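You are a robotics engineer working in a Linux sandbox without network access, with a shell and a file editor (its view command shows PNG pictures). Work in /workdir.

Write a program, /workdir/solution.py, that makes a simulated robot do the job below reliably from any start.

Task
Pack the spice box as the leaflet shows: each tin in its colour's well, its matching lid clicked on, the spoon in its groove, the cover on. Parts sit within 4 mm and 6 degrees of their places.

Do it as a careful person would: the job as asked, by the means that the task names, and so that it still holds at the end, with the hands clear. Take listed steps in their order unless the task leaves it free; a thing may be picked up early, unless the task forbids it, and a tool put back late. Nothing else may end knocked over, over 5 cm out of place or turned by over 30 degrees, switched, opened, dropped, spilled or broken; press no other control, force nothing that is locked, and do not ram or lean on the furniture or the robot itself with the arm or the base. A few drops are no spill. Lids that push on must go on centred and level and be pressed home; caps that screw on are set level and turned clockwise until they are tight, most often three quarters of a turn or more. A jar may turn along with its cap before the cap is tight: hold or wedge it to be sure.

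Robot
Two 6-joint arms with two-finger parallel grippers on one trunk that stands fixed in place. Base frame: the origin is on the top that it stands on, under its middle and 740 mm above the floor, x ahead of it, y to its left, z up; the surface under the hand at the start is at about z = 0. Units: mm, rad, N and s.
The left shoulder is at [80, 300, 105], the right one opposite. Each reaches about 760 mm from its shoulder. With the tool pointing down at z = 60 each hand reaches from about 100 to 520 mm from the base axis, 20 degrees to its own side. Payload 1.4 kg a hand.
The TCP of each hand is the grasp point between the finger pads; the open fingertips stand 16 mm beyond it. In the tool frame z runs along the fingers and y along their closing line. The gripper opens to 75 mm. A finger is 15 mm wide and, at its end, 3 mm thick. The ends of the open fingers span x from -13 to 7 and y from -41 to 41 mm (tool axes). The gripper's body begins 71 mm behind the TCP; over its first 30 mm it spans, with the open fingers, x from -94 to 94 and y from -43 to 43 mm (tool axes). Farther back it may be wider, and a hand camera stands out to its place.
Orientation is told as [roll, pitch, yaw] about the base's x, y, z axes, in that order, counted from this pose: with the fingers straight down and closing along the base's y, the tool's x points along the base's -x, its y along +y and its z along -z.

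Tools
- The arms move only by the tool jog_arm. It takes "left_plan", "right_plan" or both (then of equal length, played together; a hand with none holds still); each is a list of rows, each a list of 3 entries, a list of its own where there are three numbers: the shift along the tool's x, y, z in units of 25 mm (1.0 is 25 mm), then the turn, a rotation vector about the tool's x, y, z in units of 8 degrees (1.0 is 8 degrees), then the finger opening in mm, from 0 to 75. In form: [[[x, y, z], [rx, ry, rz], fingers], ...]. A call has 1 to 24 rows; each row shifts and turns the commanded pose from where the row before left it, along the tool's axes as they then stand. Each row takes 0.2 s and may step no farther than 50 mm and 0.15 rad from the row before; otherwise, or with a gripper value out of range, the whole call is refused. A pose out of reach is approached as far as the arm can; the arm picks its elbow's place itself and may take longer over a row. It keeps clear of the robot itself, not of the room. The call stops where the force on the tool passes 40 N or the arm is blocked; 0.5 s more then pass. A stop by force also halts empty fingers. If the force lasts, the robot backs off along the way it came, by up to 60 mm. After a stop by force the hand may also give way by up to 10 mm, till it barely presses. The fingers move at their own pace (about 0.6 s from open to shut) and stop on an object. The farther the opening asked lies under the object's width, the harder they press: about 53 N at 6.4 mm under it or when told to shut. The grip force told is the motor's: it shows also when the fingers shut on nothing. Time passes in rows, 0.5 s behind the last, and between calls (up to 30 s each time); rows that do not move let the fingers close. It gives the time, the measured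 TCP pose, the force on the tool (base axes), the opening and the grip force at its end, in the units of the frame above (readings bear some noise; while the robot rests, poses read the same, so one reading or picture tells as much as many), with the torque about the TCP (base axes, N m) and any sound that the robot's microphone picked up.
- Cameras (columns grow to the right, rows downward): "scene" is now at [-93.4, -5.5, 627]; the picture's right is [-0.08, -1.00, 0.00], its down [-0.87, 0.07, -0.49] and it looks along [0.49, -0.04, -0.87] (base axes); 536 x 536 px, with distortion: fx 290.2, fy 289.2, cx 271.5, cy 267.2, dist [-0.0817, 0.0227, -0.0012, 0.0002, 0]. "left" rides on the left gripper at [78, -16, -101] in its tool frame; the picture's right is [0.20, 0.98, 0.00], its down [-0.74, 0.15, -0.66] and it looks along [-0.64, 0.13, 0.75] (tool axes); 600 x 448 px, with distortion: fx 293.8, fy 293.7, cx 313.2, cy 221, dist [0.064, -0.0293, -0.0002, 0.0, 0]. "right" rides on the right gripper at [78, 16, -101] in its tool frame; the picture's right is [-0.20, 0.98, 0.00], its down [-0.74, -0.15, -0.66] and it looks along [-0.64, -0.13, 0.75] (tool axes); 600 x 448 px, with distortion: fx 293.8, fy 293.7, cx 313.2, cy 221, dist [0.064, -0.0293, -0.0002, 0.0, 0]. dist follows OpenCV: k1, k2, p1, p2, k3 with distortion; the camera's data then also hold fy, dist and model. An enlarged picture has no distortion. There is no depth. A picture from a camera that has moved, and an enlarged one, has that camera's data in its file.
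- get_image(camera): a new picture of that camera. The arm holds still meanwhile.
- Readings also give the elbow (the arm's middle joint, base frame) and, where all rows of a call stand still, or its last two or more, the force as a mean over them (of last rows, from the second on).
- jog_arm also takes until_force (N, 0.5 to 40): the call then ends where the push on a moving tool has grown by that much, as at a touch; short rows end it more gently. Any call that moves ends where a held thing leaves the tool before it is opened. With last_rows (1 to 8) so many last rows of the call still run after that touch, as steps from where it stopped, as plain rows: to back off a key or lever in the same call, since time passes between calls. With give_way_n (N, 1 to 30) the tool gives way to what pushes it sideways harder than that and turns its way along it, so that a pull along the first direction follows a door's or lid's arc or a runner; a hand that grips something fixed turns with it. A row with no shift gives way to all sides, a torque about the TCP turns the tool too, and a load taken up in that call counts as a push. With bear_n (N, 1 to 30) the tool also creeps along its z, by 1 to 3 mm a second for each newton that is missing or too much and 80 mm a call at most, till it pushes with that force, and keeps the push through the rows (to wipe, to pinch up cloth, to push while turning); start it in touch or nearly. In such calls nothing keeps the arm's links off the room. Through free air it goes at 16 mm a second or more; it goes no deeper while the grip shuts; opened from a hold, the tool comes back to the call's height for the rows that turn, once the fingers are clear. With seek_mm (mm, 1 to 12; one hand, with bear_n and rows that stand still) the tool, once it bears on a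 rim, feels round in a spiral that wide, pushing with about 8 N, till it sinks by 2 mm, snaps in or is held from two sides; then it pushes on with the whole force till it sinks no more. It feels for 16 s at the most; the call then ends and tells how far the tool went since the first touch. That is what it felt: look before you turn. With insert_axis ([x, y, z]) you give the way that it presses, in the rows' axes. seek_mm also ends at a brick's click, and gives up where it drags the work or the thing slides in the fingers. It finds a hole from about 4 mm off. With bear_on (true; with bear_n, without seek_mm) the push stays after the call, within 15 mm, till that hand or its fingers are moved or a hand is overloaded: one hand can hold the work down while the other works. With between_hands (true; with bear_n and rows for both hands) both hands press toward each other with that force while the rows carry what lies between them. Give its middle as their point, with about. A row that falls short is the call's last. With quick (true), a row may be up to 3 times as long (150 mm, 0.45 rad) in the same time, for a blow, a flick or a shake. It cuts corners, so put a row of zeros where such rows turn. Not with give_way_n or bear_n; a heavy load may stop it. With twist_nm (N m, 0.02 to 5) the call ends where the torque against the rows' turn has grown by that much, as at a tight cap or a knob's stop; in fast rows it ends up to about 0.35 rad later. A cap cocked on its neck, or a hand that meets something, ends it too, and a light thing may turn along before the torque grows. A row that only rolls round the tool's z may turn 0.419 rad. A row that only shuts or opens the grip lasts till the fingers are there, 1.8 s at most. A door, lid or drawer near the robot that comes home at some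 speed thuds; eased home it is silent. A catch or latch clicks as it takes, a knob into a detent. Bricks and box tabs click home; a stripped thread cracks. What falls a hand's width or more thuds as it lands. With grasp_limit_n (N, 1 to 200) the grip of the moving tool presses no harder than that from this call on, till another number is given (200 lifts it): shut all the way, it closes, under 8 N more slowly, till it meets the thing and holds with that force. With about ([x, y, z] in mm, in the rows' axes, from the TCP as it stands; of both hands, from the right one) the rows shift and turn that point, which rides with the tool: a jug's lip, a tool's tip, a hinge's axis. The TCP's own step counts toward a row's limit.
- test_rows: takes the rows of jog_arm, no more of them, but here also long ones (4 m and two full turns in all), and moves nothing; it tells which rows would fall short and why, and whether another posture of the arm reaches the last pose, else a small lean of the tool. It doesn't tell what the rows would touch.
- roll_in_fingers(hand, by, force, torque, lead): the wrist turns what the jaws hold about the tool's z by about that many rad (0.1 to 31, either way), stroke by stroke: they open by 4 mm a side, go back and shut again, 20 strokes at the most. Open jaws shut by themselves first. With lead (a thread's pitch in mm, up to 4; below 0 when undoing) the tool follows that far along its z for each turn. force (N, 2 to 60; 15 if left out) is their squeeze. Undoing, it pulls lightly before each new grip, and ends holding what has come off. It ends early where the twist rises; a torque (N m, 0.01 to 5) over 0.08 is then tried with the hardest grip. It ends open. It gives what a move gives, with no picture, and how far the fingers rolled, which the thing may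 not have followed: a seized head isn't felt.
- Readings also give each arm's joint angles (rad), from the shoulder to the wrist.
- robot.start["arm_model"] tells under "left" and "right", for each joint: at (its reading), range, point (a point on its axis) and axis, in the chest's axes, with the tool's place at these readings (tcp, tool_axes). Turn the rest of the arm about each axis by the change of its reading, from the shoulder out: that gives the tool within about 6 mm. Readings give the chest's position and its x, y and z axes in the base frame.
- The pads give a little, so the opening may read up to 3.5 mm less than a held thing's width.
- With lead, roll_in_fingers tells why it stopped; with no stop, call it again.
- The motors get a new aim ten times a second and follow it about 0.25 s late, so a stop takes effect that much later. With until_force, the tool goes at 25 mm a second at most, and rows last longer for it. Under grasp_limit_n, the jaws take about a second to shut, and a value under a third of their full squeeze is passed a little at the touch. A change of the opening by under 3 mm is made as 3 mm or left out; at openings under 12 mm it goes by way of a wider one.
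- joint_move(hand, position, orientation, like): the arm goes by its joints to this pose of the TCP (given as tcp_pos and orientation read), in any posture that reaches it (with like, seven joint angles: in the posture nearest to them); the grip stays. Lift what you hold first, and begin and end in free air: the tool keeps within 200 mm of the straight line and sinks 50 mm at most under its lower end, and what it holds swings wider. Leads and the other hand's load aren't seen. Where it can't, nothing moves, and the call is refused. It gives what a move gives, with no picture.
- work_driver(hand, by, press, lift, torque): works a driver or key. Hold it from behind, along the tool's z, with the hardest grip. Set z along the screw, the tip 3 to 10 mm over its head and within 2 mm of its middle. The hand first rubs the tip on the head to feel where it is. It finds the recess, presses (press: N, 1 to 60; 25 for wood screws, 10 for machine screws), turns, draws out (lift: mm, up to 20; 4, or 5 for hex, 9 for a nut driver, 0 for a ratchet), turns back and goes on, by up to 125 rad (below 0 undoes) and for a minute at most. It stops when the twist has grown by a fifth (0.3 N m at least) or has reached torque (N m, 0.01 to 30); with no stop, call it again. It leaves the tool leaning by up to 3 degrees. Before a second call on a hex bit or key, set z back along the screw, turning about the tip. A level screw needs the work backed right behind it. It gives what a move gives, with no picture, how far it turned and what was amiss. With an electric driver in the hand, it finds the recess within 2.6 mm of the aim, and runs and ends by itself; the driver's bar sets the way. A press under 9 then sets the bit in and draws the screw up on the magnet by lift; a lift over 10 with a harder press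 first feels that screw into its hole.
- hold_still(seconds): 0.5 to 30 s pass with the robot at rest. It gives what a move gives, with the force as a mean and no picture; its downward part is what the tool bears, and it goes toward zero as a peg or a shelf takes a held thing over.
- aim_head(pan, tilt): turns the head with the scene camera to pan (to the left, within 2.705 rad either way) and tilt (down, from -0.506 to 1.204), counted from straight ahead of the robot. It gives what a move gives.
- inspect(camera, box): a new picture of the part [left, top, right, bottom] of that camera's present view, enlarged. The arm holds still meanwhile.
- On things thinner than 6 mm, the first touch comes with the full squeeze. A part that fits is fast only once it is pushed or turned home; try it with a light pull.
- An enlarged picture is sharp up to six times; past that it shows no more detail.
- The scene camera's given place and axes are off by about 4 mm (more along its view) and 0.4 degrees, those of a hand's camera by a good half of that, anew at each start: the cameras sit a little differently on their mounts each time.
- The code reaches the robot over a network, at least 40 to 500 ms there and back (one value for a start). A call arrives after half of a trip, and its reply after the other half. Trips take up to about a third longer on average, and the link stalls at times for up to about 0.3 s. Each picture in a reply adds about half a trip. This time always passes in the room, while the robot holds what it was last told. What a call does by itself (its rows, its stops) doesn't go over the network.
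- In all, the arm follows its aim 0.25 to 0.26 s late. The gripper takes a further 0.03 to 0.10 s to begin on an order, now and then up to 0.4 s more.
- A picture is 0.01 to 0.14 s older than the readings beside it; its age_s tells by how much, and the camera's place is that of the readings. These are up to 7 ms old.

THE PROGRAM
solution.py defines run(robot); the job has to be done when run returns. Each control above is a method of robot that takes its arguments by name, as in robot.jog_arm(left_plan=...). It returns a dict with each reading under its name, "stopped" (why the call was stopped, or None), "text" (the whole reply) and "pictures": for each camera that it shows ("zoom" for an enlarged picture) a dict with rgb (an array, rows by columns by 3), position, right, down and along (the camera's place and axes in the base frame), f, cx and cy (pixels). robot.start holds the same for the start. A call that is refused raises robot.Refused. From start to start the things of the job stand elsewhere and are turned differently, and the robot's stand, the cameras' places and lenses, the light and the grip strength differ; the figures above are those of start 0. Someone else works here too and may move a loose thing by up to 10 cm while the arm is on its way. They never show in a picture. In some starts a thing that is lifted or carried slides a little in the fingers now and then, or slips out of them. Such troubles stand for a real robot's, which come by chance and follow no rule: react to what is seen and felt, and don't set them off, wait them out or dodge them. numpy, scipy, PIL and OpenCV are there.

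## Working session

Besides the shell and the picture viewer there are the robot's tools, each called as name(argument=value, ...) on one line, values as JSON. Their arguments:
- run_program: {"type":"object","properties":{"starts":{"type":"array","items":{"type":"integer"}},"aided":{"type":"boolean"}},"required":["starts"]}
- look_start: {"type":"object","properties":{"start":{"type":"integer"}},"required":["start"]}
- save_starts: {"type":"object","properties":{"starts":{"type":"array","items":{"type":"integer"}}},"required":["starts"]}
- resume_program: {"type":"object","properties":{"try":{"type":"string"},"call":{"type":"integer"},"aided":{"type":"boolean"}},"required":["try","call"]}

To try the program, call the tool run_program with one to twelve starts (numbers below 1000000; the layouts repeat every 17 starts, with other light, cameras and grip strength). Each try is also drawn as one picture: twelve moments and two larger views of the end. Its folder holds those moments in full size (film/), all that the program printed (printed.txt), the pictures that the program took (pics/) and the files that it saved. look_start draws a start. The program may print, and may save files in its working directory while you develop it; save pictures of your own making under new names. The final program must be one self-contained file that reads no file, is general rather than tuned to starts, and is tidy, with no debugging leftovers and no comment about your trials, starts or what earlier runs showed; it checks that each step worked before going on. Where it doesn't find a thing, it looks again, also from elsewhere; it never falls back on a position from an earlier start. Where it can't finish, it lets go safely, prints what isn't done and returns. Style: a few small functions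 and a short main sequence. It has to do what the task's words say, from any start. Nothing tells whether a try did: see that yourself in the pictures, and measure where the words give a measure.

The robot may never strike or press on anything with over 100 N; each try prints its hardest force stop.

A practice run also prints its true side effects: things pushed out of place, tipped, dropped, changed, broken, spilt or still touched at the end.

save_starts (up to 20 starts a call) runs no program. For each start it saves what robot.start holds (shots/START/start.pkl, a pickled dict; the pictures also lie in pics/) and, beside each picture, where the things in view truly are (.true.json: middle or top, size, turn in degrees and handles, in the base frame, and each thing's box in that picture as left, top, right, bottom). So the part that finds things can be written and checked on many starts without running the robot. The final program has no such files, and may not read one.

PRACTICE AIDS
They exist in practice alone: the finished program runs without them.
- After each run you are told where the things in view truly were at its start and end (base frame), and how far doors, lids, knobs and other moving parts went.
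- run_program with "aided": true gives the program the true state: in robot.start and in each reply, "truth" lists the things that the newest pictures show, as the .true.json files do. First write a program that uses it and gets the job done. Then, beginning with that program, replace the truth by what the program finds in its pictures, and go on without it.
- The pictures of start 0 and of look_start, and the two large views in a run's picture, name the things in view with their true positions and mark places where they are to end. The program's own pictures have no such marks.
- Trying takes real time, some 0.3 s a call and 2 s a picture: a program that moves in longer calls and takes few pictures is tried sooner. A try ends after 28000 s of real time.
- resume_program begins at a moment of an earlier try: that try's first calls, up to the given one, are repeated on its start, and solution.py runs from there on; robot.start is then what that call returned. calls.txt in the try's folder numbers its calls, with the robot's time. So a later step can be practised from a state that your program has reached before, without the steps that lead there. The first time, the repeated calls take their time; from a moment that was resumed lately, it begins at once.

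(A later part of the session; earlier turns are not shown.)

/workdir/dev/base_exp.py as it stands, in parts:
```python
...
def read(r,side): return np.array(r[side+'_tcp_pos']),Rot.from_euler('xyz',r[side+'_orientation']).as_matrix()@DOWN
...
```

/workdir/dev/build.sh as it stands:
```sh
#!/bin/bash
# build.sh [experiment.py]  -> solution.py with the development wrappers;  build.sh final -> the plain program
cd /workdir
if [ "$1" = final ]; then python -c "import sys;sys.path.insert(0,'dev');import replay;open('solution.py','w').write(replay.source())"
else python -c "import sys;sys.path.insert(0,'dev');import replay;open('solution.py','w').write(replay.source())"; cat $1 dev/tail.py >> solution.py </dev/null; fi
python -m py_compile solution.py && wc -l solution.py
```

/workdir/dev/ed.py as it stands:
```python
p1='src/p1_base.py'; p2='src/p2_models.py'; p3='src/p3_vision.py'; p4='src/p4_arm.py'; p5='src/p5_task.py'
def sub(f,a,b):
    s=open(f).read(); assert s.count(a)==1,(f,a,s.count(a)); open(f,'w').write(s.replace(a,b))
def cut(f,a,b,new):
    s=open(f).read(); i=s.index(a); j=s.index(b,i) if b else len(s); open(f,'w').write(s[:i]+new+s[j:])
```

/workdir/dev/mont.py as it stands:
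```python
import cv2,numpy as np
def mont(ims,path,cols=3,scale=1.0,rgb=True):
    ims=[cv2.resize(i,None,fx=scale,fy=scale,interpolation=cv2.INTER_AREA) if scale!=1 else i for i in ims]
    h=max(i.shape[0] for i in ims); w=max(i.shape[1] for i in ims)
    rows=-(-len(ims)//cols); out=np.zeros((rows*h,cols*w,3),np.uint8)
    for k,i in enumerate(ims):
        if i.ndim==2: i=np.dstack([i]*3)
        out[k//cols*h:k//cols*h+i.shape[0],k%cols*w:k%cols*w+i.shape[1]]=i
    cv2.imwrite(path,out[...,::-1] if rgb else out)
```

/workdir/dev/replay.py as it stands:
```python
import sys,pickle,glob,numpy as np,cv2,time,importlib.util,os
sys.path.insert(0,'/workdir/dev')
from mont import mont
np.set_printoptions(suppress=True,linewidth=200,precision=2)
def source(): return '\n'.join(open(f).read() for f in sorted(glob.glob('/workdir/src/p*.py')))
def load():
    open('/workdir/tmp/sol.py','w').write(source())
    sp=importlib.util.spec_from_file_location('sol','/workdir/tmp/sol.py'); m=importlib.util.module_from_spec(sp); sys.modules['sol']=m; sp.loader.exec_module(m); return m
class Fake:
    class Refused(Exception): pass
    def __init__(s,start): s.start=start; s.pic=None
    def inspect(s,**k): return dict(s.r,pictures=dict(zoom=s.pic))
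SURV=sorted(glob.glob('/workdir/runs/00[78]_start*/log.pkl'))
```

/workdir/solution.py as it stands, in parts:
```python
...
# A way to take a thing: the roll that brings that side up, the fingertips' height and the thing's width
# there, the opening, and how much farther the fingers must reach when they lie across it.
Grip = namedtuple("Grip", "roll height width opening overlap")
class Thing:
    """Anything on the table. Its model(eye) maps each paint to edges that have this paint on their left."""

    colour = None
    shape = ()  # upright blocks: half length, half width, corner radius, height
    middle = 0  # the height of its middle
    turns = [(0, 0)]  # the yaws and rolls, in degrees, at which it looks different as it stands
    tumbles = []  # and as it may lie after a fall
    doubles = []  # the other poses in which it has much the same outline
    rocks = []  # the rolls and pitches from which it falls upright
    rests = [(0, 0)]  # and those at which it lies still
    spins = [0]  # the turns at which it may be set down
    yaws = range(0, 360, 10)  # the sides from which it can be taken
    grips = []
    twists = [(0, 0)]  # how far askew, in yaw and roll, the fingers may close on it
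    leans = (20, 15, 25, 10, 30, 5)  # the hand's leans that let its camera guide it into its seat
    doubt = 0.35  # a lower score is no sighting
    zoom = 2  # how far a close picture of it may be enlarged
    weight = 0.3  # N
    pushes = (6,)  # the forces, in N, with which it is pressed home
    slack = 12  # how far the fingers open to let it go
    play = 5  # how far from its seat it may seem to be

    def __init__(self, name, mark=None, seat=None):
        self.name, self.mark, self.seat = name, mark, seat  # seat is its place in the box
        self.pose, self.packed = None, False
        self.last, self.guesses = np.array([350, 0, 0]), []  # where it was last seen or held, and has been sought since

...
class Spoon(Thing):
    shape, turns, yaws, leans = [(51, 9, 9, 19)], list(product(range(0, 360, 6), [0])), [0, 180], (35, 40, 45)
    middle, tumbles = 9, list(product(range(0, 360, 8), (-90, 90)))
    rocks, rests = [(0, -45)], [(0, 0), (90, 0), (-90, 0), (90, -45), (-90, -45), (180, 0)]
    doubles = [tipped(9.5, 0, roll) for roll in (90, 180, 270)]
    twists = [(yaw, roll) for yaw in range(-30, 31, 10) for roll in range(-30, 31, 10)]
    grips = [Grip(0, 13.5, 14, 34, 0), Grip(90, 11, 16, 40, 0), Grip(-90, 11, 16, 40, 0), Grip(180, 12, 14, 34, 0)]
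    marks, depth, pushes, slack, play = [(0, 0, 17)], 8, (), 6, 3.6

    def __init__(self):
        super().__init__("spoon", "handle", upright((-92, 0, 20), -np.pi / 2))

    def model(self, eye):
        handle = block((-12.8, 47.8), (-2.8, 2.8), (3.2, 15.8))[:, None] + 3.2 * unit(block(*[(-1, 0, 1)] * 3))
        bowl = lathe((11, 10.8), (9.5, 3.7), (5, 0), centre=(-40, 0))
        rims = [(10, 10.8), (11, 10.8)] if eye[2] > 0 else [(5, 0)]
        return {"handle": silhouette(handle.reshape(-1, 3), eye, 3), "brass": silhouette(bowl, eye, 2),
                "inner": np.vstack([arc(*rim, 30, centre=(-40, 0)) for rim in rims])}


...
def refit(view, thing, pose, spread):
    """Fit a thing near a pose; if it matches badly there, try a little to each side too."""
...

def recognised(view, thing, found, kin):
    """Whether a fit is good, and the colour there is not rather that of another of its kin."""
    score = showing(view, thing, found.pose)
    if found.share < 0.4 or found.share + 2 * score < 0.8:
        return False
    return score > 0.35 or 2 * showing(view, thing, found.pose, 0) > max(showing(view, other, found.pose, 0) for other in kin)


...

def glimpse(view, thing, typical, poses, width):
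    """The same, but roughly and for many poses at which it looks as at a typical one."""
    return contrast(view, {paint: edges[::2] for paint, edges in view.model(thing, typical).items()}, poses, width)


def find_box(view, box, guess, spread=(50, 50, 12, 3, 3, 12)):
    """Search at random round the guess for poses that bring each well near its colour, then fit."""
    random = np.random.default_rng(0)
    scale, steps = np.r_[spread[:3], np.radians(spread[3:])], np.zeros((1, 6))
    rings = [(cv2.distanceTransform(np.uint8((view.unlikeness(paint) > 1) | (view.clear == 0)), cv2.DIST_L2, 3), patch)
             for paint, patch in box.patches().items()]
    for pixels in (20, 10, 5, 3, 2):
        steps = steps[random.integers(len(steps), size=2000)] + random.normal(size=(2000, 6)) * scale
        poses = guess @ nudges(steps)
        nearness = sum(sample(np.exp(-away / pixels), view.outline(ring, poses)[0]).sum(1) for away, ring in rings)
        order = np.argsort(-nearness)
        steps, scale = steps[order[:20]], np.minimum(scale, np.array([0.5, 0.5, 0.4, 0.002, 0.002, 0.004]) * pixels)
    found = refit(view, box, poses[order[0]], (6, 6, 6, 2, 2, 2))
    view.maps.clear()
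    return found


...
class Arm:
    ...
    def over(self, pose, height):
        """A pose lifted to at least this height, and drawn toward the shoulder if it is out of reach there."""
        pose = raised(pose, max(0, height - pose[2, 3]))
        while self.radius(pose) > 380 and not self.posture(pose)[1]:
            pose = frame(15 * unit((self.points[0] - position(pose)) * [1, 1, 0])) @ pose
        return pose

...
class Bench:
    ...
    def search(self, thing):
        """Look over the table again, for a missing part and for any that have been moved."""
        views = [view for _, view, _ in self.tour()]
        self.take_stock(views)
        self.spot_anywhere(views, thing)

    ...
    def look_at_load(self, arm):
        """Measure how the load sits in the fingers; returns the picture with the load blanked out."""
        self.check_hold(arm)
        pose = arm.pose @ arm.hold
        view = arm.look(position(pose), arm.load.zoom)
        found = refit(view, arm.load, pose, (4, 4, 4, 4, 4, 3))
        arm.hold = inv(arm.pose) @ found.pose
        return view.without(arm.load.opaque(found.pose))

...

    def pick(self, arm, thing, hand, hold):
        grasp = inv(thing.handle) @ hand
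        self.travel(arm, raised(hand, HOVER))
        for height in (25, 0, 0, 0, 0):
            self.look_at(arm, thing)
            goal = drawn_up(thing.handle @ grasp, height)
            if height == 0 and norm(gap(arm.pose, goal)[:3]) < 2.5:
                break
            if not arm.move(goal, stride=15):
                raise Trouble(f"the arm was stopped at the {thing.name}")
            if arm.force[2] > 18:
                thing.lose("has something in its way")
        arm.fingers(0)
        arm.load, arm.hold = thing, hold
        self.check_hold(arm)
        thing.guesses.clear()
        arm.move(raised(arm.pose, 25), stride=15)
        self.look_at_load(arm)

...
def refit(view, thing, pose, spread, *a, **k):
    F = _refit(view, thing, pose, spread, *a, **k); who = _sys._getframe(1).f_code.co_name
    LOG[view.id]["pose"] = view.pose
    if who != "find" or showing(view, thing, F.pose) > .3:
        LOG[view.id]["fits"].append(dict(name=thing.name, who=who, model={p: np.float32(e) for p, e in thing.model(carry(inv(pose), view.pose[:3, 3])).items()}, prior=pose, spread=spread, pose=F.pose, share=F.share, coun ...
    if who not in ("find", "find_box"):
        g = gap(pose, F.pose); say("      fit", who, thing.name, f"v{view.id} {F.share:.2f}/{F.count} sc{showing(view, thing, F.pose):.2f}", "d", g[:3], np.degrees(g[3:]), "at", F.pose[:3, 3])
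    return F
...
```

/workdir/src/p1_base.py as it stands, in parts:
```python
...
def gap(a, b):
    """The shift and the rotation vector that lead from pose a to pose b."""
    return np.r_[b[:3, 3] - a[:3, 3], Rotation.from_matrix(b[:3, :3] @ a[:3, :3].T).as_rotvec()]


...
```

View /workdir/tmp/a.png

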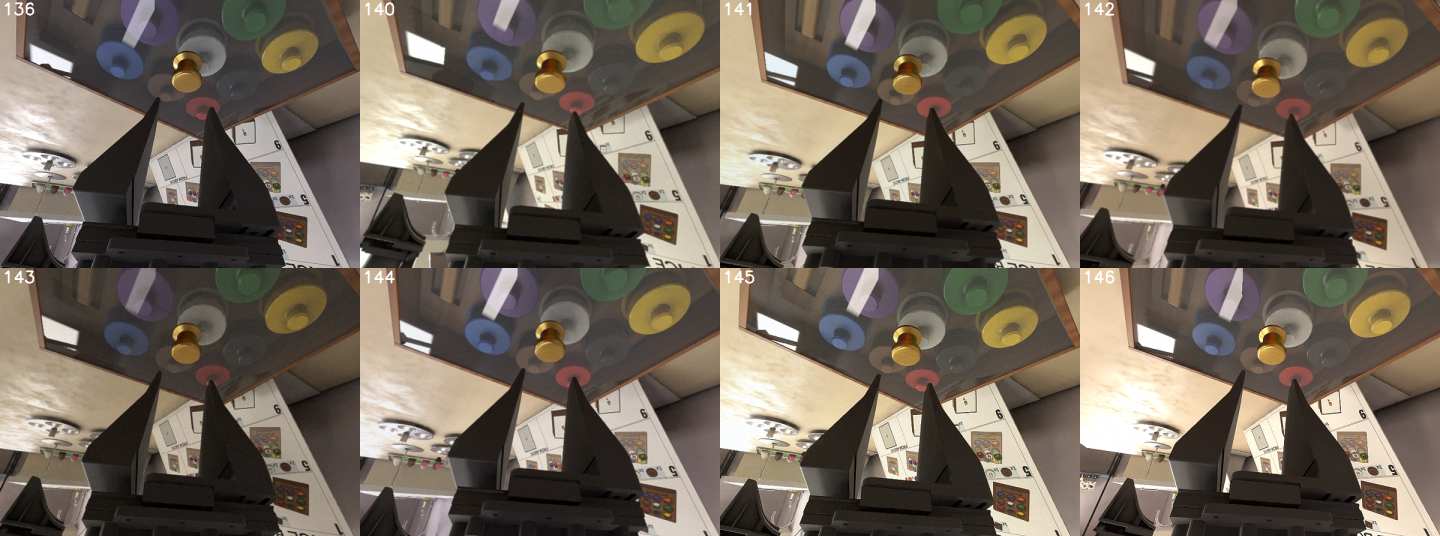

